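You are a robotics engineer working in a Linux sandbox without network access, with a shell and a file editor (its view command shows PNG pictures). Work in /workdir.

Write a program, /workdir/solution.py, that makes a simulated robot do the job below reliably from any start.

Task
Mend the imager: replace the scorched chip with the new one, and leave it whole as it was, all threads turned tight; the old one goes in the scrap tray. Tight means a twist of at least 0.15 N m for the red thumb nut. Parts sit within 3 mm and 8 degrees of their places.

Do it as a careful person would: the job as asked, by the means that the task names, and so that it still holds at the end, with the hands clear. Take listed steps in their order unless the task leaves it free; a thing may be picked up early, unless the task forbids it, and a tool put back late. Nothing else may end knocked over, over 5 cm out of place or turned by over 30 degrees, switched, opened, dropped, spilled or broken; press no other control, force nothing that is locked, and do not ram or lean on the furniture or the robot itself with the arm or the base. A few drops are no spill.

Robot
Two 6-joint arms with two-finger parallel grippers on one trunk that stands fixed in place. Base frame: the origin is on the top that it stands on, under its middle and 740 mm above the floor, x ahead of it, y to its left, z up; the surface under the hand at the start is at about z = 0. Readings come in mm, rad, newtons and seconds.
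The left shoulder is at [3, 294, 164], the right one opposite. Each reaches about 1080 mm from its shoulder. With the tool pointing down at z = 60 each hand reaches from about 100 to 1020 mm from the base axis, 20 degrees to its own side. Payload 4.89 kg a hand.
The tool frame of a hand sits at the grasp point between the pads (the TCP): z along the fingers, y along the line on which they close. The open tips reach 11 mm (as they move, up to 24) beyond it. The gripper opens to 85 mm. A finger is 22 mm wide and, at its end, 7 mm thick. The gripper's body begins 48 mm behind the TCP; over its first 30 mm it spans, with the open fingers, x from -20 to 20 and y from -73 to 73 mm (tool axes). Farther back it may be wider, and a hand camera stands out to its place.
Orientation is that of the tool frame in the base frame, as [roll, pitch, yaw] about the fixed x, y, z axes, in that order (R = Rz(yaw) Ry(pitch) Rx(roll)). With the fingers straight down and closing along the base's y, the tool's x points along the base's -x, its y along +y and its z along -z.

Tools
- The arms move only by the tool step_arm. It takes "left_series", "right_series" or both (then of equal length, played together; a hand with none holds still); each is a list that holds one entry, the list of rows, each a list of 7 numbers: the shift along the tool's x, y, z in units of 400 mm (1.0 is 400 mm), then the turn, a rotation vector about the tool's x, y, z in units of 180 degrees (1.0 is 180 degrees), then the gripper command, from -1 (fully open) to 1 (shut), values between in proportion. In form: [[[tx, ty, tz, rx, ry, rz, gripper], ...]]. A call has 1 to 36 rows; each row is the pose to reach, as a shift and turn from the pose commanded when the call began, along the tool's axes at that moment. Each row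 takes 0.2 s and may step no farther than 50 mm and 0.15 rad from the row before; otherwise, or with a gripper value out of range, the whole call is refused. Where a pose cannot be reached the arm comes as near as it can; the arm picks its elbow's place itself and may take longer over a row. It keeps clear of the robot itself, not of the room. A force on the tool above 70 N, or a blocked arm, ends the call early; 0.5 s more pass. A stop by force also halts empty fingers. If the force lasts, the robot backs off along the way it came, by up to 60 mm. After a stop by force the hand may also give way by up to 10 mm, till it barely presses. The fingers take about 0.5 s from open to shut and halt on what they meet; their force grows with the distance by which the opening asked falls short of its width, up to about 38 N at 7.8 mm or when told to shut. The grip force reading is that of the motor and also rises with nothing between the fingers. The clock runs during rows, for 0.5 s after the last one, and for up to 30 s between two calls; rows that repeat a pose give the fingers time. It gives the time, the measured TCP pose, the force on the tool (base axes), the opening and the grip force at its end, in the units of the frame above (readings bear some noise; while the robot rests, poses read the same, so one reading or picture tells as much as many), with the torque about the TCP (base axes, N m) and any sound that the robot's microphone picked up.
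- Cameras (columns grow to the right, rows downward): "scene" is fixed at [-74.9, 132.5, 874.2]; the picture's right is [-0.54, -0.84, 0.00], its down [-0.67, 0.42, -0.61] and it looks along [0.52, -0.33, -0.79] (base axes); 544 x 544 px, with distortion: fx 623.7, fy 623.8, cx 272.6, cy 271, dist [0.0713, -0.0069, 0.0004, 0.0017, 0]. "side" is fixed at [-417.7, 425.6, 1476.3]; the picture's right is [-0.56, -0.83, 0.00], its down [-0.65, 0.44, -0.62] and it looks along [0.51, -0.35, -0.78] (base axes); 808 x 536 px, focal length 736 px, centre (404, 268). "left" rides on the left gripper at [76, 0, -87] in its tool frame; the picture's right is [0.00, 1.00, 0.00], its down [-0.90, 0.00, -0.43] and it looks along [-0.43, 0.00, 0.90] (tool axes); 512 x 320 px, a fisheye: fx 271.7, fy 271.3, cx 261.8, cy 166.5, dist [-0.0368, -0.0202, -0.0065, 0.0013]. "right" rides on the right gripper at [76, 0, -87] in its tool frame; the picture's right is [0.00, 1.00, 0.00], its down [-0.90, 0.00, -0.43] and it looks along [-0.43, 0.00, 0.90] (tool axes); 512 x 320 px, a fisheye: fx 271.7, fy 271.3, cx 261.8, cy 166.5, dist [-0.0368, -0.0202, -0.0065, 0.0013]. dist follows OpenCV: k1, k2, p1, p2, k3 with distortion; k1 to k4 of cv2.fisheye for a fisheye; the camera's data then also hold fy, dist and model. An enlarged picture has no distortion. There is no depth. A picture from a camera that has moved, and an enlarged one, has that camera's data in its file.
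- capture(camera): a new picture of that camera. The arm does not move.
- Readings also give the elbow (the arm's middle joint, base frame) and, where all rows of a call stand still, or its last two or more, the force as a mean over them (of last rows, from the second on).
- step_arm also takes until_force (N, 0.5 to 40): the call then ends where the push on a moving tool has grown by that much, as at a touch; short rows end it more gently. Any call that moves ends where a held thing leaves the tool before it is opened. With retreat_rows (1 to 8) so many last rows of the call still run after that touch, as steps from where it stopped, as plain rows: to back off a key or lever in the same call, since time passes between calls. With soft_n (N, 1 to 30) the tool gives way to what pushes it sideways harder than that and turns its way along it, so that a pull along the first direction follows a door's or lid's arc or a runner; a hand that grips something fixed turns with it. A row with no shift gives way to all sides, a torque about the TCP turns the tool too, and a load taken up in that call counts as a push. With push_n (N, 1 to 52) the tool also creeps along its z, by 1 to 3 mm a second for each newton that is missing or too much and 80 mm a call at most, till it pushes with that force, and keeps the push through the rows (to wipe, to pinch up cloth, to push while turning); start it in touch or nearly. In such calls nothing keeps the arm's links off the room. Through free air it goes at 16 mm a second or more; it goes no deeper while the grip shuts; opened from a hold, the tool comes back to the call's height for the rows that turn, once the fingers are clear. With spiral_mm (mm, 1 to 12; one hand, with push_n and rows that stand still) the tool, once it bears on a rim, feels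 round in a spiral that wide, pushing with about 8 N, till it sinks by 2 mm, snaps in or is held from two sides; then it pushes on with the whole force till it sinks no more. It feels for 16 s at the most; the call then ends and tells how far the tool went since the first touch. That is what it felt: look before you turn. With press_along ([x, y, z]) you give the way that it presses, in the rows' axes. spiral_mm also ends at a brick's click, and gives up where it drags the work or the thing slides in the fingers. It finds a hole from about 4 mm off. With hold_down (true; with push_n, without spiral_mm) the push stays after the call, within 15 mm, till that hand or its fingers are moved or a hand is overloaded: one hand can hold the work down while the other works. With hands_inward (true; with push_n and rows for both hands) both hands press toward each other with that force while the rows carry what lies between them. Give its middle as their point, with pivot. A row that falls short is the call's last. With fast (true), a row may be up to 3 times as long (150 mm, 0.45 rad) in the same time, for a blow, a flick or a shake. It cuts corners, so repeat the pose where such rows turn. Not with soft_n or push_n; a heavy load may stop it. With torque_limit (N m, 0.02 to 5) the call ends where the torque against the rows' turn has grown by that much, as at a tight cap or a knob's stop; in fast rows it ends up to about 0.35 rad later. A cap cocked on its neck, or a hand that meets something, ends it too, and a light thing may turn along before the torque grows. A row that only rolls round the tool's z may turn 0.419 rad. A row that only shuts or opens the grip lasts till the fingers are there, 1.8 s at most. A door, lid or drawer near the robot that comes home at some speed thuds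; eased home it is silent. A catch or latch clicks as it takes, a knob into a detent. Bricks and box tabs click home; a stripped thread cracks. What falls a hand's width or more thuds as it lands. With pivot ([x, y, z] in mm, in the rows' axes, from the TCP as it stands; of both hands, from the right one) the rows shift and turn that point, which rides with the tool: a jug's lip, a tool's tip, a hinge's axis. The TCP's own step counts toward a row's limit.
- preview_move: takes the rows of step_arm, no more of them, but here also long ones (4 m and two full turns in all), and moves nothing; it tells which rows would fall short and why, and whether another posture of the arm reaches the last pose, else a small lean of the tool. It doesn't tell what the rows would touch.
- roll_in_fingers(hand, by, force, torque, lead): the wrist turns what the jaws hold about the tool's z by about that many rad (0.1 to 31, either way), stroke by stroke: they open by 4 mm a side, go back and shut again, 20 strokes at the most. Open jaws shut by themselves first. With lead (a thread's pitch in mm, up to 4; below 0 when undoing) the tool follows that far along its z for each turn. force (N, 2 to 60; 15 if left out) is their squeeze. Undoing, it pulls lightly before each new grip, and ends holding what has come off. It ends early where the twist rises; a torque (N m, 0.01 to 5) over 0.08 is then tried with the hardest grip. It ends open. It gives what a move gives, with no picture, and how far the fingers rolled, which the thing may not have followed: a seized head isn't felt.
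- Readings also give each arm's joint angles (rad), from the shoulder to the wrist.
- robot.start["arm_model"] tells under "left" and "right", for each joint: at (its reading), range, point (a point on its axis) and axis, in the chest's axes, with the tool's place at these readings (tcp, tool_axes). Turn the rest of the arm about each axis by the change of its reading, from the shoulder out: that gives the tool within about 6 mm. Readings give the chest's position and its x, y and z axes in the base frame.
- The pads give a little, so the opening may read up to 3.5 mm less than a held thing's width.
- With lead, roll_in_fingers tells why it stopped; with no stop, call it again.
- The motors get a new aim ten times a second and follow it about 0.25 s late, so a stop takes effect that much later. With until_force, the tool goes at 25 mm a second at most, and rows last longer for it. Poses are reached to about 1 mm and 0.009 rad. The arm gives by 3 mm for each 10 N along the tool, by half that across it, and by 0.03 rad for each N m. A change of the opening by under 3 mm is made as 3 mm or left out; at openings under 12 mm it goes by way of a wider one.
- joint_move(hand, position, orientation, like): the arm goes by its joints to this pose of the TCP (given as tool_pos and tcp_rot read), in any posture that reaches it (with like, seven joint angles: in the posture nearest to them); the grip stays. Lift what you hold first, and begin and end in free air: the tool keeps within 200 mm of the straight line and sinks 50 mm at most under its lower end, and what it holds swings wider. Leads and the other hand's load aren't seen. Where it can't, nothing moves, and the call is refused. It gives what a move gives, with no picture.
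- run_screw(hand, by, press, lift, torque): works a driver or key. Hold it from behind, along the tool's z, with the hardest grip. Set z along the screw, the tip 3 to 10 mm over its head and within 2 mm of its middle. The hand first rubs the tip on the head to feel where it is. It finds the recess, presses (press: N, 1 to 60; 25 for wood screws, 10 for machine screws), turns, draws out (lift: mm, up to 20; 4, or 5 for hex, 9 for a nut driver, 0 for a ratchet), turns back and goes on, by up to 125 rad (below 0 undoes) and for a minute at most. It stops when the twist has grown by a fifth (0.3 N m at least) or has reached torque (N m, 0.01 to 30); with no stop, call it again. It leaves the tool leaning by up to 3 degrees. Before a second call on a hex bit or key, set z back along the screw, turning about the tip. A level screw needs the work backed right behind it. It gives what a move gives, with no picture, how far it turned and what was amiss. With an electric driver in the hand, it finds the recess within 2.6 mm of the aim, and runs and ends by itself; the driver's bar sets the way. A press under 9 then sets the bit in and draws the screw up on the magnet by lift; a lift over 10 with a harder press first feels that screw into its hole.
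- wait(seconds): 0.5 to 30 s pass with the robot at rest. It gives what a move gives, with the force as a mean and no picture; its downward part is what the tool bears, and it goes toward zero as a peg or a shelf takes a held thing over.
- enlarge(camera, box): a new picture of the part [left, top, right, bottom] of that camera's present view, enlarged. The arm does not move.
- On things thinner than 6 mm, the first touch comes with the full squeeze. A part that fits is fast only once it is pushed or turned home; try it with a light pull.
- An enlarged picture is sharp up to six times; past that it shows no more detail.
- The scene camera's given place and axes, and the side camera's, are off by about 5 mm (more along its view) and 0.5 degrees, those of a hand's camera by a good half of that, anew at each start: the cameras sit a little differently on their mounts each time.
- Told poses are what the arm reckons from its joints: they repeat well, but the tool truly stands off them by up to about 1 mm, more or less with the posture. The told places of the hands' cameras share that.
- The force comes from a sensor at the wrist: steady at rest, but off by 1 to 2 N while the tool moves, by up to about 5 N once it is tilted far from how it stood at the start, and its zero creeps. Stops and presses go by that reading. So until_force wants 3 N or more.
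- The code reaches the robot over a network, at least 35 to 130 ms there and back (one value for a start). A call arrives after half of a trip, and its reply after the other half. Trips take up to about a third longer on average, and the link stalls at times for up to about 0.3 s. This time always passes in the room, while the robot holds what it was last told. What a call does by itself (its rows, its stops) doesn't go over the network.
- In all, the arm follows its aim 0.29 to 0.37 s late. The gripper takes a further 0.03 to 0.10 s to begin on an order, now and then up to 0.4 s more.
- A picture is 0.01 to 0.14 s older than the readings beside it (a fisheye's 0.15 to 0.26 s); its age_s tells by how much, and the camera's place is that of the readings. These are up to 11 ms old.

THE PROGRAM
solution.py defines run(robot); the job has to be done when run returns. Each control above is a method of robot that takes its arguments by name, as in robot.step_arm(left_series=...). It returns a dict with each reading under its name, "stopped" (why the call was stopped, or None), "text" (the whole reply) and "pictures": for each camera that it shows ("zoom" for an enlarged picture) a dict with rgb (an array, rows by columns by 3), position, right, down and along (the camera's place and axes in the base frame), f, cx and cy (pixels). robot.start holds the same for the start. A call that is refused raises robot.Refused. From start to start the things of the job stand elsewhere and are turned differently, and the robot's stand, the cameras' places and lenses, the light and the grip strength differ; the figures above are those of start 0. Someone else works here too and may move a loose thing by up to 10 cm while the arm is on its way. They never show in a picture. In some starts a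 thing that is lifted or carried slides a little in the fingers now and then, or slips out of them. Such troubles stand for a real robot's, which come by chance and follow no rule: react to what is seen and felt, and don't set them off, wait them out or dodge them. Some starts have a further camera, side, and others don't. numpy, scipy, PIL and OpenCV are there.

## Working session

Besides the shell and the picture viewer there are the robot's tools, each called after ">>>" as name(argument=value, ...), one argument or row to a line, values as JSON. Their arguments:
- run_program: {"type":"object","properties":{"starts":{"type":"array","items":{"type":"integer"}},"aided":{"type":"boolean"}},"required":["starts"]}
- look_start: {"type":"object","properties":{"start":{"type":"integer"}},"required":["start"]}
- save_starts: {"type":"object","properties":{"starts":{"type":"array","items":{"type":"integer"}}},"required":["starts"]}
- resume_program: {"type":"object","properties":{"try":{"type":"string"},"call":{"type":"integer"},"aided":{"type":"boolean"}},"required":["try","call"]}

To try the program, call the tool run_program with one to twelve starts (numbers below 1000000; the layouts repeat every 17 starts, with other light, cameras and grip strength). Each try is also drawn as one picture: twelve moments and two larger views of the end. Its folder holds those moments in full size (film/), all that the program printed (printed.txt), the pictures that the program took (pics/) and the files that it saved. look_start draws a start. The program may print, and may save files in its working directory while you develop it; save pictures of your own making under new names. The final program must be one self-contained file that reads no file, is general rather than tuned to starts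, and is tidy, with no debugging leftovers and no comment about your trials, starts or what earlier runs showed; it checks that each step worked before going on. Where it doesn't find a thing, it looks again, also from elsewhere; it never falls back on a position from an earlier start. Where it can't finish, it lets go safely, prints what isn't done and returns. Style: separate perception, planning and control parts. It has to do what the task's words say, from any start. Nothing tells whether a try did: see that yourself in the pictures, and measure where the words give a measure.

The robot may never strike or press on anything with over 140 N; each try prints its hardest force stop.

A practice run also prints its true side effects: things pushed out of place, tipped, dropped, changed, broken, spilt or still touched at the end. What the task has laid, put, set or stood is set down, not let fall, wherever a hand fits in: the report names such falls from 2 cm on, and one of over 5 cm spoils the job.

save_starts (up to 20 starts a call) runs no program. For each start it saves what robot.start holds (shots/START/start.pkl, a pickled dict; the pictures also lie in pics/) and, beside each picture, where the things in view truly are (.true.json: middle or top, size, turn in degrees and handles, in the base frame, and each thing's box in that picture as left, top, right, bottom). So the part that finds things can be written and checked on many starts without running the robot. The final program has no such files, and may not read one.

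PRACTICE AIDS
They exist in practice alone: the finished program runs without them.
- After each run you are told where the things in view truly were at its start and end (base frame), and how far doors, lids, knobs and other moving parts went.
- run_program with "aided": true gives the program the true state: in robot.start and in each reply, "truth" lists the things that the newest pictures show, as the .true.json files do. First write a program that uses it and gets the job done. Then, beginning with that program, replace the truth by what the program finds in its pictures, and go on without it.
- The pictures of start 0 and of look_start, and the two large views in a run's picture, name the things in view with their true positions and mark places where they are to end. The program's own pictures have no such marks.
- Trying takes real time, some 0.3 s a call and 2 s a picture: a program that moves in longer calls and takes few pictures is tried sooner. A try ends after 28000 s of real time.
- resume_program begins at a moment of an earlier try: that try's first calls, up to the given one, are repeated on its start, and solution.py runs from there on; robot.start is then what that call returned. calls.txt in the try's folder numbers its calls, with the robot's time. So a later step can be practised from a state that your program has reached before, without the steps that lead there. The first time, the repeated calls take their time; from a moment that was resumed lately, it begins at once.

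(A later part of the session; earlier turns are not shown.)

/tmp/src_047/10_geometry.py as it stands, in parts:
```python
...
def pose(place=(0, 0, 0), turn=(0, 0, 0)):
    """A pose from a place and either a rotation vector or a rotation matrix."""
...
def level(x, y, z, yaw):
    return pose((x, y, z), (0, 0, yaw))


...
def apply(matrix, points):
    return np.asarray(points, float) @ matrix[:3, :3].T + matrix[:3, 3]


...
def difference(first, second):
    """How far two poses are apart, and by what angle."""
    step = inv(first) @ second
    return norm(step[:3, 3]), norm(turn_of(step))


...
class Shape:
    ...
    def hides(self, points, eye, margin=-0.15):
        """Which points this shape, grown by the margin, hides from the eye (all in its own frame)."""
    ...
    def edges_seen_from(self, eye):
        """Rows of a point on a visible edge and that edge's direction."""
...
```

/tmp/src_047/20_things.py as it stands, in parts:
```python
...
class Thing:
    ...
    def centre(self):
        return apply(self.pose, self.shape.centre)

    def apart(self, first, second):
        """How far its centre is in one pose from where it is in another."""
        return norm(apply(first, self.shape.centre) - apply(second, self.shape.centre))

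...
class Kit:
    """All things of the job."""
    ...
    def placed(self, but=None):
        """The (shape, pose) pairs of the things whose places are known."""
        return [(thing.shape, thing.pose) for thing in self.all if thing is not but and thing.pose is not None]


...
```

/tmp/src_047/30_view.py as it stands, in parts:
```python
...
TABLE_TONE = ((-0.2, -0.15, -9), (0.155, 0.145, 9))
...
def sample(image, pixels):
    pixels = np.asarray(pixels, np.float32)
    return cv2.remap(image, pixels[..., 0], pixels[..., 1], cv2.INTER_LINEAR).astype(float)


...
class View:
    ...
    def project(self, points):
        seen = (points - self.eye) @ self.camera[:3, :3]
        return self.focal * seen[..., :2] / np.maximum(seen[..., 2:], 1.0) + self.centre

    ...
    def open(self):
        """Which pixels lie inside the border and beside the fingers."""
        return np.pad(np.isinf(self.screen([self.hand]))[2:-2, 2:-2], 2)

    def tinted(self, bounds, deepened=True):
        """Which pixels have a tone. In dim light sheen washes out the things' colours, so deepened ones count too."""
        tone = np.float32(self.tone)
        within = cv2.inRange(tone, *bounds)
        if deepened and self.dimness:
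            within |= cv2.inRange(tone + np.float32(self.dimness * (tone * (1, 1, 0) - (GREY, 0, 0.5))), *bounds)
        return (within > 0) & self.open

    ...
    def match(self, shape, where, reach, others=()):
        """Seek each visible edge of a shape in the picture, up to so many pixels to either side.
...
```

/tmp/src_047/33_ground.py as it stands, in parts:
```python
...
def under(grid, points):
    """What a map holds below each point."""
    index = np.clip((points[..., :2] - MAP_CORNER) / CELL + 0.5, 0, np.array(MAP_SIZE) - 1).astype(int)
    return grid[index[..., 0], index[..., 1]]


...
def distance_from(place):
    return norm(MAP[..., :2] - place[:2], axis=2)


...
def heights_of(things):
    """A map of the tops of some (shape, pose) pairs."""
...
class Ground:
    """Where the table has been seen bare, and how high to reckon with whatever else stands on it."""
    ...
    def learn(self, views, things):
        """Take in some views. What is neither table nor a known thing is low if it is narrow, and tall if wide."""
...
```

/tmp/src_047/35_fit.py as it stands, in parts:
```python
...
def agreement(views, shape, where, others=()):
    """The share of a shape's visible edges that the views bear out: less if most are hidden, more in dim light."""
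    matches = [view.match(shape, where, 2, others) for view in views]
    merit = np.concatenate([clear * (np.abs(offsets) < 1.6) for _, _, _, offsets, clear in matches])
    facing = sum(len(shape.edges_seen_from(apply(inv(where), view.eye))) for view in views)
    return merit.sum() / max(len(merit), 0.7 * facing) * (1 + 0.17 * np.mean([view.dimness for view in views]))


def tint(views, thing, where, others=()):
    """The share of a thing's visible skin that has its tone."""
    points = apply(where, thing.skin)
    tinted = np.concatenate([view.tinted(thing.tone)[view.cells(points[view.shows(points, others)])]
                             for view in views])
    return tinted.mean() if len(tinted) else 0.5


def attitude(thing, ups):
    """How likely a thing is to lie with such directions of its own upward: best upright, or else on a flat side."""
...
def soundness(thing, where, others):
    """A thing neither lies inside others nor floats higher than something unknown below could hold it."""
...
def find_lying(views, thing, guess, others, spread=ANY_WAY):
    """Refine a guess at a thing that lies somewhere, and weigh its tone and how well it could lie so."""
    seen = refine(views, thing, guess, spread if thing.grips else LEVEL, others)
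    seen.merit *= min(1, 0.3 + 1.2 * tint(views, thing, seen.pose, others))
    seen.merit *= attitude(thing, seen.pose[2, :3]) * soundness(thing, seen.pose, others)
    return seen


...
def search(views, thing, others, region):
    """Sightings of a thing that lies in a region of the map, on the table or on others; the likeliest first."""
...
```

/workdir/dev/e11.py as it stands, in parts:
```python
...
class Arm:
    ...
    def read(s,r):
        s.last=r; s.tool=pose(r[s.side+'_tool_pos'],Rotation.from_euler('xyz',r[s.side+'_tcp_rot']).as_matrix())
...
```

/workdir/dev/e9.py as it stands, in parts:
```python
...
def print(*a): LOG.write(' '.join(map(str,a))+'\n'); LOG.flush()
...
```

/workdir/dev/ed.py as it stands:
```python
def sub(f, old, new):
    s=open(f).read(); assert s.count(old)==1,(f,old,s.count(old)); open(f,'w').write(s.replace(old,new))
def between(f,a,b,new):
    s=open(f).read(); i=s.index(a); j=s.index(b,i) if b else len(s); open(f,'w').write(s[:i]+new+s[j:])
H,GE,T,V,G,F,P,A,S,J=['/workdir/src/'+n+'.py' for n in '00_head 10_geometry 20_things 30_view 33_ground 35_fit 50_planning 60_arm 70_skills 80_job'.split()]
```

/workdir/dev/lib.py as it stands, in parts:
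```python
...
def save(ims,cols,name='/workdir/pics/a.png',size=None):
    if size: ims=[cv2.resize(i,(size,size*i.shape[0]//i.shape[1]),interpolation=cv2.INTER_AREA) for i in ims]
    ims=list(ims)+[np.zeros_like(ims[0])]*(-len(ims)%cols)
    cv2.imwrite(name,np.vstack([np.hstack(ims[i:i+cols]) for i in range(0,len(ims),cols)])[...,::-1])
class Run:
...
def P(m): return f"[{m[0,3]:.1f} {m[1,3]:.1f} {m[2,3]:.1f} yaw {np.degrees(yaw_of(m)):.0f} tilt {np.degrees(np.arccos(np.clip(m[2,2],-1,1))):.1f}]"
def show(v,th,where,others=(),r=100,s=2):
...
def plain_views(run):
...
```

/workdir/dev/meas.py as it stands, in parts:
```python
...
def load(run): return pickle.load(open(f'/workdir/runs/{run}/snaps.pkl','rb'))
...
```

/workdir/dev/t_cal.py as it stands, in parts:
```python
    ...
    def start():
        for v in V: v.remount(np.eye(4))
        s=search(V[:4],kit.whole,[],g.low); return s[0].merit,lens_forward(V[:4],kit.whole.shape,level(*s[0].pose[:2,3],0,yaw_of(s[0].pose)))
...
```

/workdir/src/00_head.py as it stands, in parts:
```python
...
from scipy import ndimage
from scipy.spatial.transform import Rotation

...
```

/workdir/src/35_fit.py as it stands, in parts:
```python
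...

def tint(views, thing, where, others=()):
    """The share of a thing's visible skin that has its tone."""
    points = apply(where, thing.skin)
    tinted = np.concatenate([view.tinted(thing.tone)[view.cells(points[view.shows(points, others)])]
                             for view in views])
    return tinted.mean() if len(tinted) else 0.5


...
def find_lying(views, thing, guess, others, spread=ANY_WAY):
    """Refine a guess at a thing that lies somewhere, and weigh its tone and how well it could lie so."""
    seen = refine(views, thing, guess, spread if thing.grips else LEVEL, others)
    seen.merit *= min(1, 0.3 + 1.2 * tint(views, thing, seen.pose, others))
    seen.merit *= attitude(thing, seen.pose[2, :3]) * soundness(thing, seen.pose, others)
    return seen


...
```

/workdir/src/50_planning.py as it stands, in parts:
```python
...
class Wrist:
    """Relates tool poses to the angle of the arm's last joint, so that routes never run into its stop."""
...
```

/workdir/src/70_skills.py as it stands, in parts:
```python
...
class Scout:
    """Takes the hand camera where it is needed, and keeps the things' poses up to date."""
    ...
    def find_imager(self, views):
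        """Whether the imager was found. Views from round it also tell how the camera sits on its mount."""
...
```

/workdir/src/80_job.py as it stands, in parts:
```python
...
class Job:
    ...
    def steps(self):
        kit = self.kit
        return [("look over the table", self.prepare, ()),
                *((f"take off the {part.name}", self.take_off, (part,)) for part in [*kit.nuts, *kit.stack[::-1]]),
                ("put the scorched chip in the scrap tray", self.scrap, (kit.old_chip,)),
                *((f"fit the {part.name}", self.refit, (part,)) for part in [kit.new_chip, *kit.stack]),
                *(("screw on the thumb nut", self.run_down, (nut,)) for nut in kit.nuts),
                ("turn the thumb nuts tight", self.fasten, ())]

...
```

View /workdir/pics/a.png

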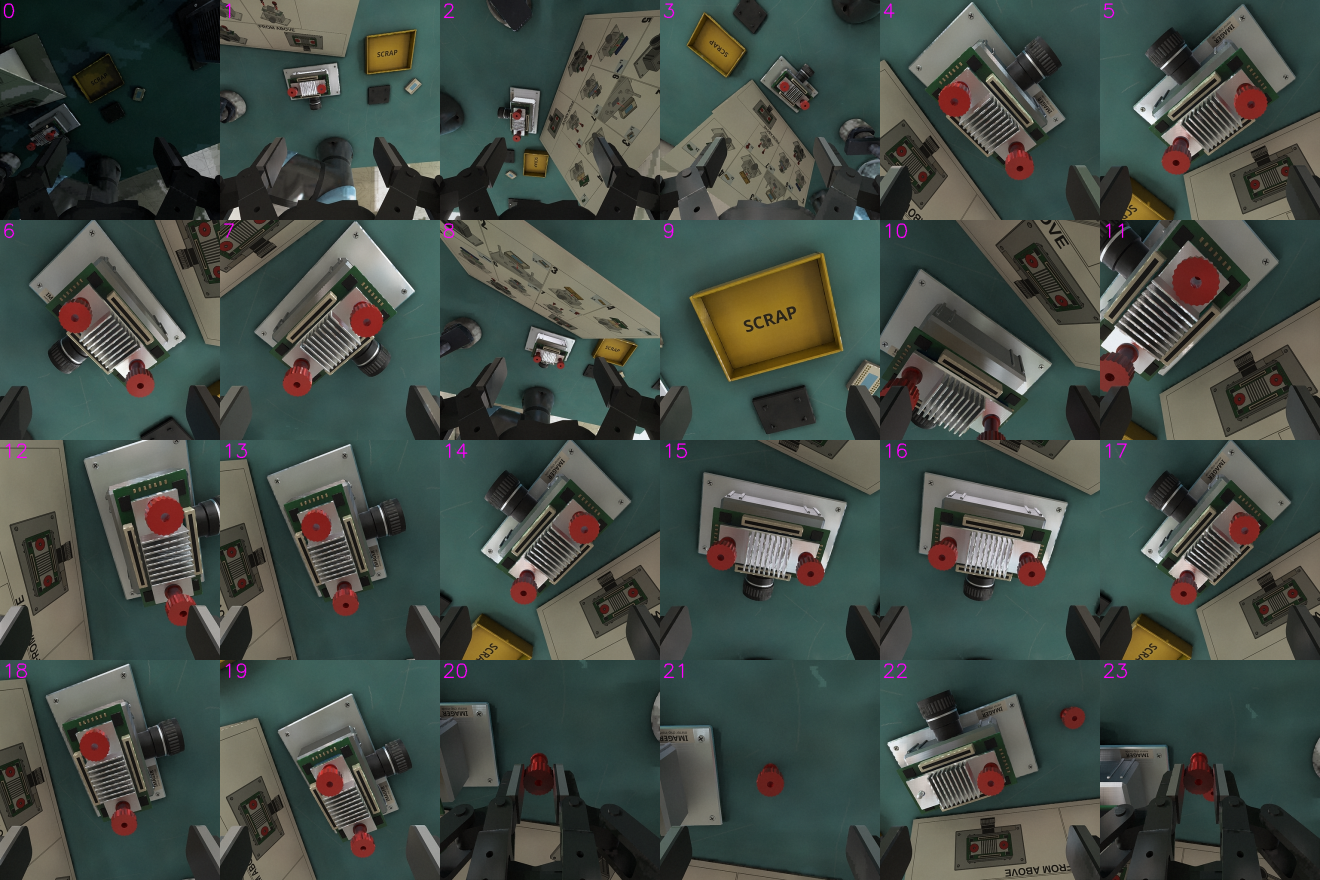

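```bash
cd /workdir && cat dev/t_cal2.py | head -30; cat > dev/tmp.py <<'E'
exec(open('/workdir/dev/lib.py').read())
mk=plain_views('053_start1019')
st=pickle.load(open(f"/workdir/shots/{1019%17}/start.pkl",'rb'))
class FA: wrist=Wrist(st['arm_model']['right'])
kit=Kit(); g=Ground(FA.wrist.base); sc=Scout(FA,kit,g,None)
views=[m() for m in mk[:4]]
sc.circle=lambda *a: [m(sc.mount) for m in mk[4:8]]
print(sc.find_imager(views),P(kit.housing.pose),[round(float(v.dimness),2) for v in views])
kit.tray.pose=search(views,kit.tray,kit.placed(kit.tray),g.low)[0].pose
g.learn(views,kit.placed()); g.learn([mk[8](sc.mount)],kit.placed()); g.learn([mk[9](sc.mount)],kit.placed())
c=np.array([435,-447,5.]); print('low at chip',under(g.low,c),under(g.strange,c),under(g.ceiling,c))
for s in search(views,kit.new_chip,kit.placed(kit.new_chip),g.low): print(P(s.pose),round(s.merit,2))
s=find_lying(views,kit.new_chip,level(435,-447,0,0.05),kit.placed(kit.new_chip)); print('true',P(s.pose),s.merit,[round(tint([v],kit.new_chip,s.pose),2) for v in views[:4]])
for a in (10,13,16):
    vs=[m(sc.mount) for m in mk[a:a+3]]
    for s in search(vs,kit.new_chip,kit.placed(kit.new_chip),g.low&(distance_from(np.array([250,-175]))<70))[:2]: print(a,P(s.pose),round(s.merit,2),soundness(kit.new_chip,s.pose,kit.placed(kit.new_chip)))
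im=np.dstack([np.clip(g.strange*.9,0,255),g.low*60,(g.strange>5)*120]).astype('u1'); im[heights_of(kit.placed())>0]=(255,255,0); im[distance_from(c)<8]=(255,255,255)
save([views[0].rgb,np.dstack([views[0].tinted(TABLE_TONE,deepened=False)*200]*3).astype('u1'),cv2.resize(im[::-1,::-1],views[0].rgb.shape[1::-1])],3,size=420)
pickle.dump((sc.mount,[t.pose for t in kit.all],g.__dict__),open('/tmp/s1019.pkl','wb'))
E
python3 dev/tmp.py
```

```text
exec(open('/workdir/dev/lib.py').read())
def sets():
    for s in range(1003,1011): yield s,[m() for m in plain_views(f'045_start{s}')[:12 if s in (1006,1010) else 8]]
    for d in sorted(glob.glob('/workdir/runs/04[34]*')+glob.glob('/workdir/runs/02[5-9]*')):
        try: r=Run(d.split('/')[-1]); assert r.V[0]['poses'][0] is None and r.V[4]['poses'][0] is not None
        except Exception: continue
        yield d[-3:],[r.view(n) for n in range(8)]
_ag=agreement; LOG=[]
def agreement(v,sh,w,o=()):
    r=_ag(v,sh,w,o)
    if sys._getframe(1).f_code.co_name!='refine': LOG.append(f'{r:.2f}')
    return r
def go(V):
    for v in V: v.remount(np.eye(4))
    sc=Scout(None,Kit(),Ground(np.array([60,-420.])),None); sc.circle=lambda *a:V[4:8]; LOG.clear()
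    ok=sc.find_imager(V[:4]+V[8:]); return ok,sc.mount,sc.kit.housing.pose
rng=np.random.default_rng(int(sys.argv[1]))
for k,(tag,V) in enumerate(sets()):
    if k%2!=int(sys.argv[1])%2: continue
    ok,m,im0=go(V); true=[v.told@m for v in V]; out=f"{tag} {ok} {ok and round(np.degrees(yaw_of(im0)))} {' '.join(LOG)}"
    for _ in range(3*ok):
        e=pose(rng.normal(size=3)*(3,3,5),rng.normal(size=3)*0.006)
        for v,t in zip(V,true): v.told=t@inv(e)
        ok,_,im=go(V); good=ok and difference(im,im0)[0]<.3 and difference(im,im0)[1]<.01
        out+=f" | {'ok' if good else ('BAD',ok,e[:3,3].round(0))} {' '.join(LOG[:-3] if ok else LOG)}"
    print(out,flush=True)
True [242.3 -182.8 0.0 yaw -45 tilt 0.0] [0.87, 0.0, 0.0, 0.0, 0.0, 0.0, 0.0, 0.0]
low at chip True 11.0 12.0
[322.1 -191.8 13.8 yaw -45 tilt 89.2] 0.44
[273.1 -142.5 20.5 yaw -180 tilt 89.1] 0.38
[246.3 -129.7 13.2 yaw -45 tilt 91.3] 0.32
[436.3 -449.4 -1.1 yaw 4 tilt 5.7] 0.22
[436.7 -449.1 -1.2 yaw -175 tilt 6.1] 0.19
[287.3 -157.1 10.1 yaw 135 tilt 89.0] 0.16
[436.3 -449.6 -1.6 yaw -176 tilt 5.2] 0.14
[292.2 -162.0 9.6 yaw -58 tilt 89.0] 0.13
[168.7 -180.0 8.3 yaw 135 tilt 89.1] 0.06
[166.8 -177.9 4.3 yaw -40 tilt 88.9] 0.04
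true [436.4 -449.2 -1.2 yaw 4 tilt 4.8] 0.2207204731469276 [np.float64(1.0), np.float64(1.0), 0.5, 0.5]
10 [239.2 -180.8 94.8 yaw -135 tilt 1.1] 0.57 0.996204069237777
10 [242.1 -177.8 92.9 yaw -142 tilt 8.5] 0.43 0.96684350132626
13 [241.2 -250.9 21.1 yaw -68 tilt 94.8] 0.39 0.84266632417159
13 [176.2 -185.7 21.4 yaw -38 tilt 95.1] 0.38 0.9425369918115213
16 [242.3 -251.9 21.8 yaw -47 tilt 94.7] 0.42 0.9425369918115213
16 [241.9 -251.5 22.2 yaw -47 tilt 94.8] 0.43 0.9425369918115213
```

View /workdir/pics/a.png

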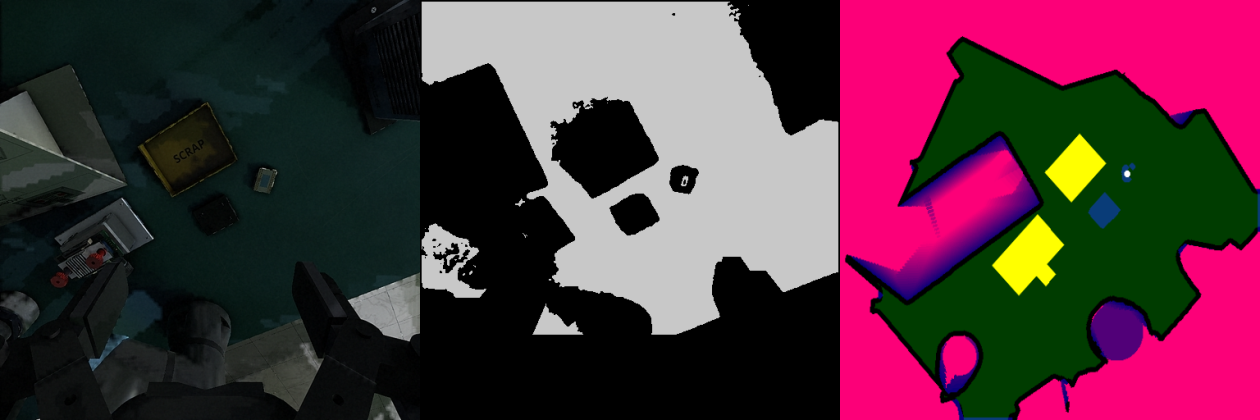

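```bash
cd /workdir && nproc; cat dev/t_false.py; cat > dev/tmp.py <<'E'
import glob,re,numpy as np,collections
M=collections.defaultdict(list); B=collections.defaultdict(list)
for f in glob.glob('runs/0[3-5]*/log.txt'):
    if f[5:8]<'036': continue
    for l in open(f):
        m=re.search(r'examine -> (.*?) w\d+ \[.*tilt ([\d.]+)(v?)\] m ([\d.]+) err \[(.*?)\]',l)
        if m:
            e=np.linalg.norm([float(x) for x in m[5].split()])
            (M if e<4 else B)[m[1],'up' if float(m[2])<6 and not m[3] else 'odd'].append(float(m[4]))
for k in sorted(M): print(k,len(M[k]),np.percentile(M[k],[0,3,10,50]).round(2),'bad',sorted(B[k])[-4:])
E
python3 dev/tmp.py
```

```text
2
exec(open('/workdir/dev/lib.py').read())
import re,random
cv2.setNumThreads(1)
random.seed(int(sys.argv[1]))
for name in sys.argv[2:]:
    R=Run(name); L=open(R.dir+'/log.txt').read().split('\n')
    sets=[]
    for n in range(8,len(R.V)-1):
        a,b=R.V[n],R.V[n+1]
        if a['gap']>80 and b['gap']>80 and norm(a['tool'][:3,3]-b['tool'][:3,3])<25 and a['pic']['f']>500 and b['pic']['f']>500 and b['call']-a['call']<6: sets.append(n)
    for n in random.sample(sets,min(16,len(sets))):
        V=[R.view(n),R.view(n+1)]; k=R.kit(min(n+2,len(R.V)-1))
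        c=apply(V[0].hand[1],(0,0,100.))
        for th in k.all[1:]:
            if th.pose is not None and norm(th.centre-c)<9 and R.V[n+1]['poses'][k.all.index(th)] is not None:
                s=find_lying(V,th,th.pose,k.placed(th)); S=search(V,th,k.placed(th),distance_from(c)<70)[:1]
                print(f"T {s.merit:.2f}",name,n,th.name,P(s.pose),f"att {attitude(th,s.pose[2,:3]):.2f} snd {soundness(th,s.pose,k.placed(th)):.2f}",[(round(x.merit,2),round(th.apart(x.pose,s.pose),1)) for x in S],flush=True)
        for th in k.all[1:-1]:
            if th.pose is None or norm(th.centre[:2]-c[:2])<130 or (th.round and norm(k.nuts[1].centre[:2]-c[:2])<130): continue
            for mode in (0,1):
                others=k.placed(th)
                if mode:  # the thing in view is not known to be there
                    near=[t for t in k.all[1:] if t.pose is not None and norm(t.centre[:2]-c[:2])<20 and t.pose[2,3]<20]
                    if not near: continue
                    others=[(s,p) for s,p in others if not any(p is t.pose for t in near)]
                S=search(V,th,others,distance_from(c)<70)[:1]
                for s in S:
                    print(f"F {s.merit:.2f}",name,n,th.name,mode,P(s.pose),f"tint {tint(V,th,s.pose,others):.2f}",[t.name for t in k.all if t.pose is not None and norm(t.centre[:2]-c[:2])<20][-1:],flush=True)
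('backing plate', 'odd') 30 [0.45 0.46 0.47 0.5 ] bad [0.4, 0.46, 0.47, 0.47]
('backing plate', 'up') 148 [0.  0.  0.  0.8] bad [0.46, 0.46, 0.48, 0.57]
('contact frame', 'odd') 5 [0.77 0.77 0.77 0.8 ] bad []
('contact frame', 'up') 144 [0.   0.   0.   0.88] bad []
('cooler', 'odd') 10 [0.52 0.54 0.57 0.66] bad [0.12, 0.13, 0.2, 0.36]
('cooler', 'up') 112 [0.71 0.75 0.77 0.83] bad [0.15]
('driver board', 'odd') 4 [0.66 0.67 0.68 0.76] bad []
('driver board', 'up') 126 [0.   0.   0.   0.84] bad []
('new chip', 'odd') 20 [0.77 0.78 0.8  0.88] bad [0.22, 0.35, 0.38, 0.4]
('new chip', 'up') 121 [0.   0.   0.   0.88] bad []
('scorched chip', 'up') 48 [0.6  0.71 0.72 0.79] bad []
('scrap tray', 'up') 79 [0.61 0.67 0.74 0.82] bad []
('thumb nut', 'odd') 38 [0.23 0.26 0.33 0.57] bad [0.31, 0.32, 0.32, 0.33]
('thumb nut', 'up') 300 [0.   0.   0.66 0.83] bad [0.08, 0.09, 0.1, 0.11]
```

```bash
cd /workdir && cat > dev/t_through.py <<'E'
exec(open('/workdir/dev/lib.py').read())
import random
cv2.setNumThreads(1); random.seed(1)
def through(views, thing, where, others):
    back, borne = inv(where), []
    for view, (k, (shape, there)) in itertools.product(views, enumerate(others)):
        points, _, _, offsets, clear = view.match(shape, there, 2, others[:k] + others[k + 1:])
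        if len(points): borne += list((clear * (np.abs(offsets) < 1.6))[thing.shape.hides(apply(back @ there, points), apply(back, view.eye), -2)])
    return f"thr {np.sum(borne)/(len(borne)+100):.2f} n {len(borne)}"
if sys.argv[1]=='0':
    mount,poses,_=pickle.load(open('/tmp/s1019.pkl','rb')); k=Kit()
    for t,p in zip(k.all,poses): t.pose=p
    V=[m(mount) for m in plain_views('053_start1019')[13:16]]
    s=find_lying(V,k.new_chip,level(239.2,-180.8,94.8,np.radians(-135)),k.placed(k.new_chip)); print('F',f'{s.merit:.2f}',through(V,k.new_chip,s.pose,k.placed(k.new_chip)),'1019',flush=True)
runs=sorted(glob.glob('/workdir/runs/04[2346]*')+glob.glob('/workdir/runs/03[5]*')+glob.glob('/workdir/runs/040*'))[int(sys.argv[1])::2]
for d in runs:
    name=d.split('/')[-1]
    try: R=Run(name)
    except Exception: continue
    sets=[n for n in range(4,len(R.V)-1) for a,b in [R.V[n:n+2]] if a['gap']>80 and b['gap']>80 and norm(a['tool'][:3,3]-b['tool'][:3,3])<25 and a['pic']['f']>500 and b['pic']['f']>500 and b['call']-a['call']<6 and n>8]
    for i,n in enumerate(random.sample(sets,min(20,len(sets)))):
        V=[R.view(n),R.view(n+1)]; k=R.kit(min(n+3,len(R.V)-1)); c=apply(V[0].hand[1],(0,0,100.))
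        here=[th for th in k.all[1:] if th.pose is not None and norm(th.centre-c)<9]
        for th in here:
            s=find_lying(V,th,th.pose,k.placed(th))
            if s.merit>.4: print(f"T {s.merit:.2f}",through(V,th,s.pose,k.placed(th)),name,n,th.name,P(s.pose),flush=True)
        if here and i<6:
          for th in k.all[2:-2]:
            if th.pose is None or norm(th.centre[:2]-c[:2])<130 and th.pose[2,3]<40 or th in here: continue
            for s in search(V,th,k.placed(th),distance_from(c)<70)[:1]:
                if s.merit>.3 and th.apart(s.pose,th.pose)>8: print(f"F {s.merit:.2f}",through(V,th,s.pose,k.placed(th)),name,n,th.name,P(s.pose),here[-1].name,flush=True)
E
(timeout 560 python3 dev/t_through.py 0 > /tmp/th0.txt 2>&1 &) ; timeout 560 python3 dev/t_through.py 1 > /tmp/th1.txt 2>&1; sleep 3; cat /tmp/th?.txt | grep -c ^T; cat /tmp/th?.txt | grep ^T | sort -k4,4r | head -12; cat /tmp/th?.txt | grep ^F | sort -k2,2r | head -14; grep -hv "^[TF]" /tmp/th?.txt | head
```

```text
478
T 0.90 thr 0.31 n 1191 043_start313 25 driver board [242.3 -183.0 70.0 yaw -45 tilt 0.3]
T 0.75 thr 0.22 n 1141 046_start1010 26 driver board [242.4 -181.9 70.2 yaw -45 tilt 0.5]
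T 0.88 thr 0.21 n 980 046_start1004 25 driver board [171.2 -111.3 70.0 yaw -45 tilt 0.2]
T 0.86 thr 0.20 n 834 043_start313 79 driver board [242.0 -183.1 70.1 yaw -45 tilt 0.1]
T 0.86 thr 0.19 n 118 044_start408 41 scorched chip [342.2 -100.1 52.4 yaw -90 tilt 1.9]
T 0.88 thr 0.18 n 907 044_start405 26 driver board [171.1 -112.1 69.9 yaw -45 tilt 0.1]
T 0.81 thr 0.17 n 1011 043_start402 26 driver board [241.9 -182.4 69.9 yaw -45 tilt 0.5]
T 0.85 thr 0.17 n 767 044_start404 68 driver board [242.1 -183.0 70.1 yaw -45 tilt 0.2]
T 0.83 thr 0.16 n 653 046_start1004 72 driver board [170.7 -112.1 70.2 yaw -45 tilt 0.1]
T 0.76 thr 0.15 n 111 043_start221 41 scorched chip [342.2 -101.1 52.2 yaw -90 tilt 2.3]
T 0.79 thr 0.15 n 810 046_start1010 71 driver board [242.6 -182.0 70.3 yaw -45 tilt 0.3]
T 0.82 thr 0.15 n 114 044_start410 43 scorched chip [242.6 -111.7 52.3 yaw -45 tilt 2.1]
F 0.78 thr 0.00 n 0 044_start406 108 new chip [387.7 -120.4 44.6 yaw -5 tilt 95.4] thumb nut
F 0.77 thr 0.00 n 0 043_start401 96 new chip [116.2 -117.4 30.0 yaw 73 tilt 95.7] thumb nut
F 0.76 thr 0.06 n 11 043_start12 22 new chip [298.3 -246.9 24.9 yaw -152 tilt 89.3] thumb nut
F 0.76 thr 0.77 n 1125 043_start12 115 new chip [246.1 -181.0 95.9 yaw 45 tilt 2.3] cooler
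F 0.74 thr 0.00 n 0 043_start313 90 new chip [296.6 -231.4 48.0 yaw -107 tilt 106.1] thumb nut
F 0.74 thr 0.28 n 124 043_start12 55 new chip [393.1 -322.8 20.8 yaw 135 tilt 93.9] scorched chip
F 0.73 thr 0.37 n 274 043_start12 55 contact frame [409.5 -326.9 30.2 yaw -44 tilt 86.1] scorched chip
F 0.73 thr 0.53 n 129 046_start224 98 scorched chip [215.3 -202.5 93.9 yaw -42 tilt 75.3] thumb nut
F 0.72 thr 0.00 n 0 044_start408 90 new chip [353.1 -33.3 31.3 yaw -170 tilt 73.7] thumb nut
F 0.72 thr 0.00 n 0 046_start1004 99 new chip [213.5 -100.5 41.0 yaw 134 tilt 86.9] thumb nut
F 0.72 thr 0.29 n 58 046_start1010 82 new chip [278.5 -172.6 46.9 yaw -47 tilt 79.9] thumb nut
F 0.72 thr 0.67 n 1275 046_start224 98 new chip [236.0 -184.2 97.5 yaw -135 tilt 5.1] thumb nut
F 0.71 thr 0.00 n 0 044_start405 77 new chip [171.4 -170.6 26.6 yaw 135 tilt 95.0] thumb nut
F 0.71 thr 0.02 n 2 044_start406 101 new chip [336.4 -25.6 41.7 yaw 169 tilt 106.3] thumb nut
```

```bash
cd /workdir && cat /tmp/th?.txt | grep ^F | awk '{k=$9" "$10; n[k]++; if($2>0.56)h[k]++; if($2>m[k])m[k]=$2} END{for(k in n)print k,n[k],h[k]+0,m[k]}'; cat > dev/tmp.py <<'E'
exec(open('/workdir/dev/lib.py').read())
ims=[]
for name,n,nm in [('044_start406',108,'new_chip'),('043_start401',96,'new_chip'),('043_start12',55,'new_chip'),('043_start12',55,'frame'),('046_start224',98,'old_chip')]:
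    R=Run(name); V=[R.view(n),R.view(n+1)]; k=R.kit(n+3); c=apply(V[0].hand[1],(0,0,100.)); th=getattr(k,nm); o=k.placed(th)
    s=search(V,th,o,distance_from(c)<70)[0]
    print(name,nm,round(s.merit,2),'agr',round(agreement(V,th.shape,s.pose,o),2),'tint',round(tint(V,th,s.pose,o),2),'snd',round(soundness(th,s.pose,o),2),[(len(v.match(th.shape,s.pose,2,o)[0]),len(th.shape.edges_seen_from(apply(inv(s.pose),v.eye))),round(float(v.grain)),round(float(v.dimness),1)) for v in V])
    ims+=[show(v,th,s.pose,o) for v in V]
save(ims,6,size=220)
E
python3 dev/tmp.py
```

```text
cooler [237.8 1 0 0.55
cooler [395.9 1 1 0.64
cooler [310.2 1 0 0.37
cooler [343.8 1 0 0.48
cooler [246.0 1 0 0.56
cooler [322.5 1 0 0.41
contact frame 28 4 0.73
cooler [279.2 1 0 0.47
backing plate 2 1 0.58
cooler [207.8 1 0 0.40
cooler [307.3 1 0 0.32
cooler [187.8 1 0 0.39
cooler [183.3 1 0 0.37
driver board 13 0 0.56
  1 0 0.56
cooler [287.0 1 1 0.64
cooler [268.5 1 0 0.40
new chip 93 42 0.78
cooler [251.6 1 1 0.63
scorched chip 8 3 0.73
044_start406 new_chip 0.78 agr 0.86 tint 1.0 snd 1.0 [(217, 223, 76, 0.0), (217, 223, 75, 0.0)]
043_start401 new_chip 0.77 agr 0.85 tint 1.0 snd 1.0 [(186, 216, 66, 0.0), (186, 216, 64, 0.0)]
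043_start12 new_chip 0.74 agr 0.81 tint 0.8 snd 1.0 [(215, 221, 77, 1.0), (219, 222, 80, 1.0)]
043_start12 frame 0.73 agr 0.83 tint 0.8 snd 1.0 [(316, 316, 77, 1.0), (336, 344, 80, 1.0)]
046_start224 old_chip 0.73 agr 0.88 tint 0.56 snd 1.0 [(189, 216, 118, 0.0), (186, 187, 121, 0.0)]
```

View /workdir/pics/a.png

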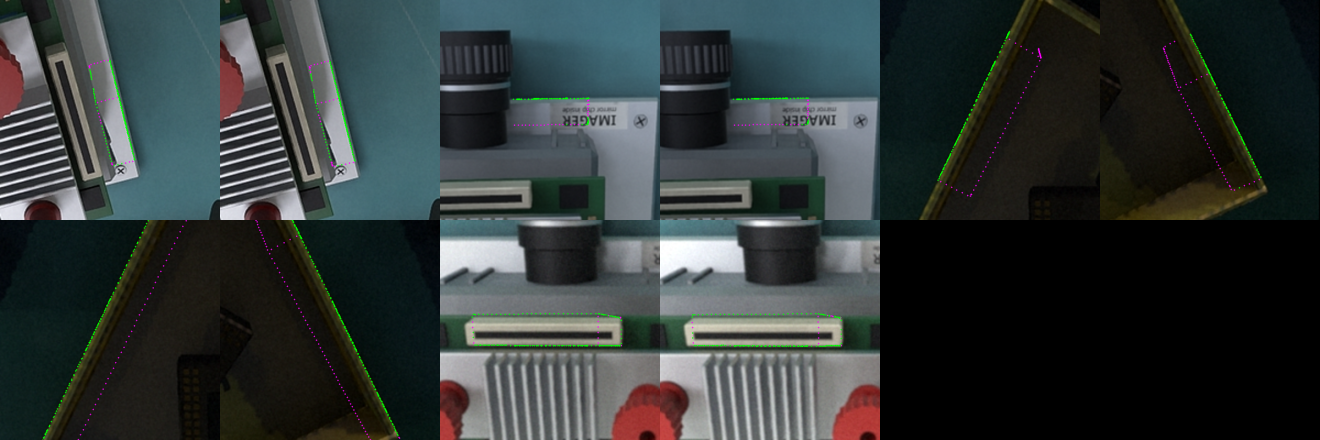

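```bash
cd /workdir && cp -r src /tmp/src_053 && cat > dev/tmp2.py <<'E'
exec(open('/workdir/dev/ed.py').read())
sub(H, 'from scipy.spatial.transform', 'from scipy.spatial import KDTree\nfrom scipy.spatial.transform')
between(F, 'def agreement(', 'def tint(', '''def borne_out(view, shape, where, others):
    """The visible edge points of a shape, and how surely the view shows an edge right at each."""
    points, _, _, offsets, clear = view.match(shape, where, 2, others)
    return apply(where, points), clear * (np.abs(offsets) < 1.6)


def agreement(views, shape, where, others=()):
    """The share of a shape's visible edges that the views bear out: less if most are hidden, more in dim light.

    Edges that fall together in a picture count as one.
    """
    merits, weights, facing = [], [], 0
    for view in views:
        points, borne = borne_out(view, shape, where, others)
        pixels, scale = view.project(points), view.focal / norm(view.eye - where[:3, 3])
        merits.extend(borne)
        weights.extend(1 / KDTree(pixels).query_ball_point(pixels, 1.2 * shape.SPACING * scale, return_length=True))
        facing += len(shape.edges_seen_from(apply(inv(where), view.eye)))
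    share = np.average(merits, weights=weights) if merits else 0
    return share * min(1, len(merits) / (0.7 * facing)) * (1 + 0.17 * np.mean([view.dimness for view in views]))


def opacity(views, shape, where, others):
    """A thing that is really there hides the edges of the known things behind it."""
    back, showing = inv(where), []
    for view, (k, (other, there)) in itertools.product(views, enumerate(others)):
        if norm(apply(back @ there, other.centre) - shape.centre) < other.radius + shape.radius:
            points, borne = borne_out(view, other, there, others[:k] + others[k + 1:])
            showing.extend(borne[shape.hides(apply(back, points), apply(back, view.eye), margin=-2)])
    return min(1, 1.3 - sum(showing) / (len(showing) + 100))


''')
sub(F, '''    seen.merit *= attitude(thing, seen.pose[2, :3]) * soundness(thing, seen.pose, others)
''', '''    seen.merit *= attitude(thing, seen.pose[2, :3]) * soundness(thing, seen.pose, others)
    seen.merit *= opacity(views, thing.shape, seen.pose, others)
''')
E
python3 dev/tmp2.py; cat > dev/t_through.py <<'E'
exec(open('/workdir/dev/lib.py').read())
import random
cv2.setNumThreads(1); random.seed(1)
def old(views, thing, where, others):
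    shape=thing.shape; matches = [view.match(shape, where, 2, others) for view in views]
    merit = np.concatenate([clear * (np.abs(offsets) < 1.6) for _, _, _, offsets, clear in matches])
    facing = sum(len(shape.edges_seen_from(apply(inv(where), view.eye))) for view in views)
    a=merit.sum() / max(len(merit), 0.7 * facing) * (1 + 0.17 * np.mean([view.dimness for view in views]))
    return a*min(1, 0.3 + 1.2 * tint(views, thing, where, others))*attitude(thing, where[2, :3]) * soundness(thing, where, others)
if sys.argv[1]=='0':
    mount,poses,_=pickle.load(open('/tmp/s1019.pkl','rb')); k=Kit()
    for t,p in zip(k.all,poses): t.pose=p
    V=[m(mount) for m in plain_views('053_start1019')[13:16]]; t0=time.time()
    s=find_lying(V,k.new_chip,level(239.2,-180.8,94.8,np.radians(-135)),k.placed(k.new_chip)); print('F',f'{s.merit:.2f} {old(V,k.new_chip,s.pose,k.placed(k.new_chip)):.2f} s1019',time.time()-t0,flush=True)
runs=sorted(glob.glob('/workdir/runs/04[2346]*')+glob.glob('/workdir/runs/03[5]*')+glob.glob('/workdir/runs/040*'))[int(sys.argv[1])::2]
for d in runs:
    name=d.split('/')[-1]
    try: R=Run(name)
    except Exception: continue
    sets=[n for n in range(4,len(R.V)-1) for a,b in [R.V[n:n+2]] if a['gap']>80 and b['gap']>80 and norm(a['tool'][:3,3]-b['tool'][:3,3])<25 and difference(a['tool'],b['tool'])[1]>1 and a['pic']['f']>500 and b['pic']['f']>500 and b['call']-a['call']<6 and n>8]
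    done=0
    for n in random.sample(sets,min(20 if len(R.V)<200 else 60,len(sets))):
        V=[R.view(n),R.view(n+1)]; k=R.kit(min(n+3,len(R.V)-1)); c=apply(V[0].hand[1],(0,0,100.))
        here=[th for th in k.all[1:] if th.pose is not None and norm(th.centre-c)<9]
        for th in here:
            s=find_lying(V,th,th.pose,k.placed(th)); o=old(V,th,s.pose,k.placed(th))
            if max(o,s.merit)>.4: print(f"T {s.merit:.2f} {o:.2f}",th.name.replace(' ','_')+('' if s.pose[2,2]>.99 else '_odd'),name,n,P(s.pose),flush=True)
        if here and done<4:
          done+=1
          for th in k.all[2:-2]:
            if th.pose is None or norm(th.centre[:2]-c[:2])<130 and th not in (k.new_chip,k.old_chip) or th in here: continue
            for s in search(V,th,k.placed(th),distance_from(c)<70)[:1]:
                if th.apart(s.pose,th.pose)>25: print(f"F {s.merit:.2f} {old(V,th,s.pose,k.placed(th)):.2f}",th.name.replace(' ','_'),name,n,P(s.pose),here[-1].name,flush=True)
E
cat > dev/tmp.py <<'E'
import glob,collections,numpy as np
D=collections.defaultdict(list)
for f in glob.glob('/tmp/th?.txt'):
    for l in open(f):
        w=l.split()
        if w[0] in 'TF': D[w[0],w[3]].append((float(w[1]),float(w[2])))
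        else: print(l.rstrip())
for k in sorted(D):
    q=[0,10,50] if k[0]=='T' else [100,90,50]
    print(k,len(D[k]),'new',np.percentile(np.array(D[k])[:,0],q).round(2),'old',np.percentile(np.array(D[k])[:,1],q).round(2))
E
(timeout 560 python3 dev/t_through.py 0 > /tmp/th0.txt 2>&1 &) ; timeout 560 python3 dev/t_through.py 1 > /tmp/th1.txt 2>&1; sleep 3; python3 dev/tmp.py; head -1 /tmp/th0.txt; cat /tmp/th?.txt | grep ^F | sort -k2,2r | head -6
```

```text
('F', 'backing_plate') 5 new [0.19 0.16 0.07] old [0.23 0.2  0.12]
('F', 'contact_frame') 34 new [0.34 0.27 0.14] old [0.41 0.37 0.17]
('F', 'cooler') 38 new [0.2  0.17 0.12] old [0.33 0.25 0.16]
('F', 'driver_board') 9 new [0.14 0.1  0.06] old [0.16 0.13 0.09]
('F', 'new_chip') 80 new [0.64 0.5  0.36] old [0.71 0.66 0.48]
('F', 's1019') 1 new [0.3 0.3 0.3] old [0.56 0.56 0.56]
('F', 'scorched_chip') 69 new [0.87 0.21 0.14] old [0.86 0.27 0.18]
('T', 'backing_plate') 52 new [0.56 0.58 0.81] old [0.55 0.57 0.81]
('T', 'backing_plate_odd') 3 new [0.7  0.71 0.76] old [0.67 0.69 0.75]
('T', 'contact_frame') 28 new [0.71 0.81 0.9 ] old [0.7  0.81 0.88]
('T', 'contact_frame_odd') 3 new [0.82 0.84 0.9 ] old [0.77 0.8  0.9 ]
('T', 'cooler') 52 new [0.77 0.81 0.85] old [0.74 0.76 0.8 ]
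('T', 'cooler_odd') 2 new [0.71 0.71 0.72] old [0.64 0.64 0.65]
('T', 'driver_board') 20 new [0.72 0.73 0.88] old [0.7  0.71 0.86]
('T', 'new_chip') 74 new [0.73 0.84 0.9 ] old [0.71 0.83 0.88]
('T', 'new_chip_odd') 10 new [0.81 0.81 0.88] old [0.8  0.81 0.86]
('T', 'scorched_chip') 35 new [0.66 0.72 0.84] old [0.64 0.71 0.8 ]
('T', 'scrap_tray') 18 new [0.66 0.69 0.78] old [0.71 0.74 0.82]
('T', 'thumb_nut') 204 new [0.71 0.76 0.82] old [0.7  0.76 0.81]
('T', 'thumb_nut_odd') 16 new [0.54 0.58 0.68] old [0.55 0.56 0.62]
F 0.30 0.56 s1019 0.1736133098602295
F 0.87 0.86 scorched_chip 035_start7 28 [362.9 -240.2 3.9 yaw 180 tilt 3.9] new chip
F 0.85 0.84 scorched_chip 035_start7 27 [363.5 -240.7 4.7 yaw 179 tilt 1.0] new chip
F 0.64 0.68 new_chip 044_start406 94 [339.8 -96.9 90.5 yaw -180 tilt 2.5] thumb nut
F 0.61 0.66 new_chip 043_start303 97 [169.7 -110.5 93.3 yaw 45 tilt 6.2] thumb nut
F 0.57 0.58 new_chip 046_start224 22 [242.6 -183.5 90.0 yaw 42 tilt 14.1] cooler
F 0.57 0.67 new_chip 043_start401 91 [217.5 -91.6 33.4 yaw 134 tilt 96.0] thumb nut
```

```bash
cd /workdir && sed -i 's/apply(back, view.eye), margin=-2)\])/apply(back, view.eye), margin=0.5)])/' src/35_fit.py && cat > dev/tmp2.py <<'E'
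exec(open('/workdir/dev/lib.py').read())
L=[l.split() for f in glob.glob('/tmp/th?.txt') for l in open(f)]
ims=[]
for w in sorted([w for w in L if w[0]=='F' and w[3]!='s1019'],key=lambda w:-float(w[1]))[1:13]:
    R=Run(w[4]); n=int(w[5]); V=[R.view(n),R.view(n+1)]; k=R.kit(n+3); c=apply(V[0].hand[1],(0,0,100.)); th=next(t for t in k.all if t.name.replace(' ','_')==w[3]); o=k.placed(th)
    s=search(V,th,o,distance_from(c)<70)[0]
    print(w[3],w[1],'->',round(s.merit,2),P(s.pose),round(opacity(V,th.shape,s.pose,o),2))
    if len(ims)<12: ims+=[show(v,th,s.pose,o) for v in V]
save(ims,6,size=200)
out=[]
for w in [w for w in L if w[0]=='T' and w[3]!='thumb_nut']:
    R=Run(w[4]); n=int(w[5]); V=[R.view(n),R.view(n+1)]; k=R.kit(min(n+3,len(R.V)-1)); c=apply(V[0].hand[1],(0,0,100.))
    th=next(t for t in k.all[1:] if w[3].startswith(t.name.replace(' ','_')) and norm(t.centre-c)<9)
    out.append((round(opacity(V,th.shape,th.pose,k.placed(th)),2),w[3],w[1]))
print(sorted(out)[:12])
E
python3 dev/tmp2.py
```

```text
scorched_chip 0.85 -> 0.85 [363.5 -240.7 4.7 yaw 179 tilt 1.0] 1
new_chip 0.64 -> 0.46 [339.8 -96.9 90.5 yaw -180 tilt 2.5] 0.65
new_chip 0.61 -> 0.57 [169.7 -110.5 93.3 yaw 45 tilt 6.2] 0.81
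new_chip 0.57 -> 0.57 [217.5 -91.6 33.4 yaw 134 tilt 96.0] 1
new_chip 0.57 -> 0.55 [242.6 -183.5 90.0 yaw 42 tilt 14.1] 0.93
new_chip 0.55 -> 0.44 [174.1 -184.4 23.1 yaw 134 tilt 95.9] 0.81
new_chip 0.54 -> 0.53 [258.0 -77.0 27.0 yaw -46 tilt 88.5] 0.98
new_chip 0.51 -> 0.51 [186.8 -62.2 29.2 yaw -15 tilt 91.6] 1
new_chip 0.50 -> 0.38 [305.7 -103.8 64.0 yaw -91 tilt 83.5] 0.74
new_chip 0.50 -> 0.5 [342.0 -484.7 4.3 yaw -50 tilt 14.9] 1
new_chip 0.50 -> 0.5 [260.8 -150.3 23.6 yaw -46 tilt 88.2] 1
new_chip 0.48 -> 0.48 [207.2 -82.1 28.2 yaw 135 tilt 95.1] 1
[(np.float64(0.93), 'scrap_tray', '0.75'), (np.float64(0.93), 'scrap_tray', '0.86'), (np.float64(0.94), 'scrap_tray', '0.77'), (np.float64(0.94), 'scrap_tray', '0.77'), (np.float64(0.94), 'scrap_tray', '0.85'), (np.float64(0.94), 'scrap_tray', '0.86'), (np.float64(0.94), 'scrap_tray', '0.89'), (np.float64(0.95), 'driver_board', '0.91'), (np.float64(0.95), 'scrap_tray', '0.70'), (np.float64(0.95), 'scrap_tray', '0.84'), (np.float64(0.96), 'scrap_tray', '0.72'), (np.float64(0.96), 'scrap_tray', '0.81')]
```

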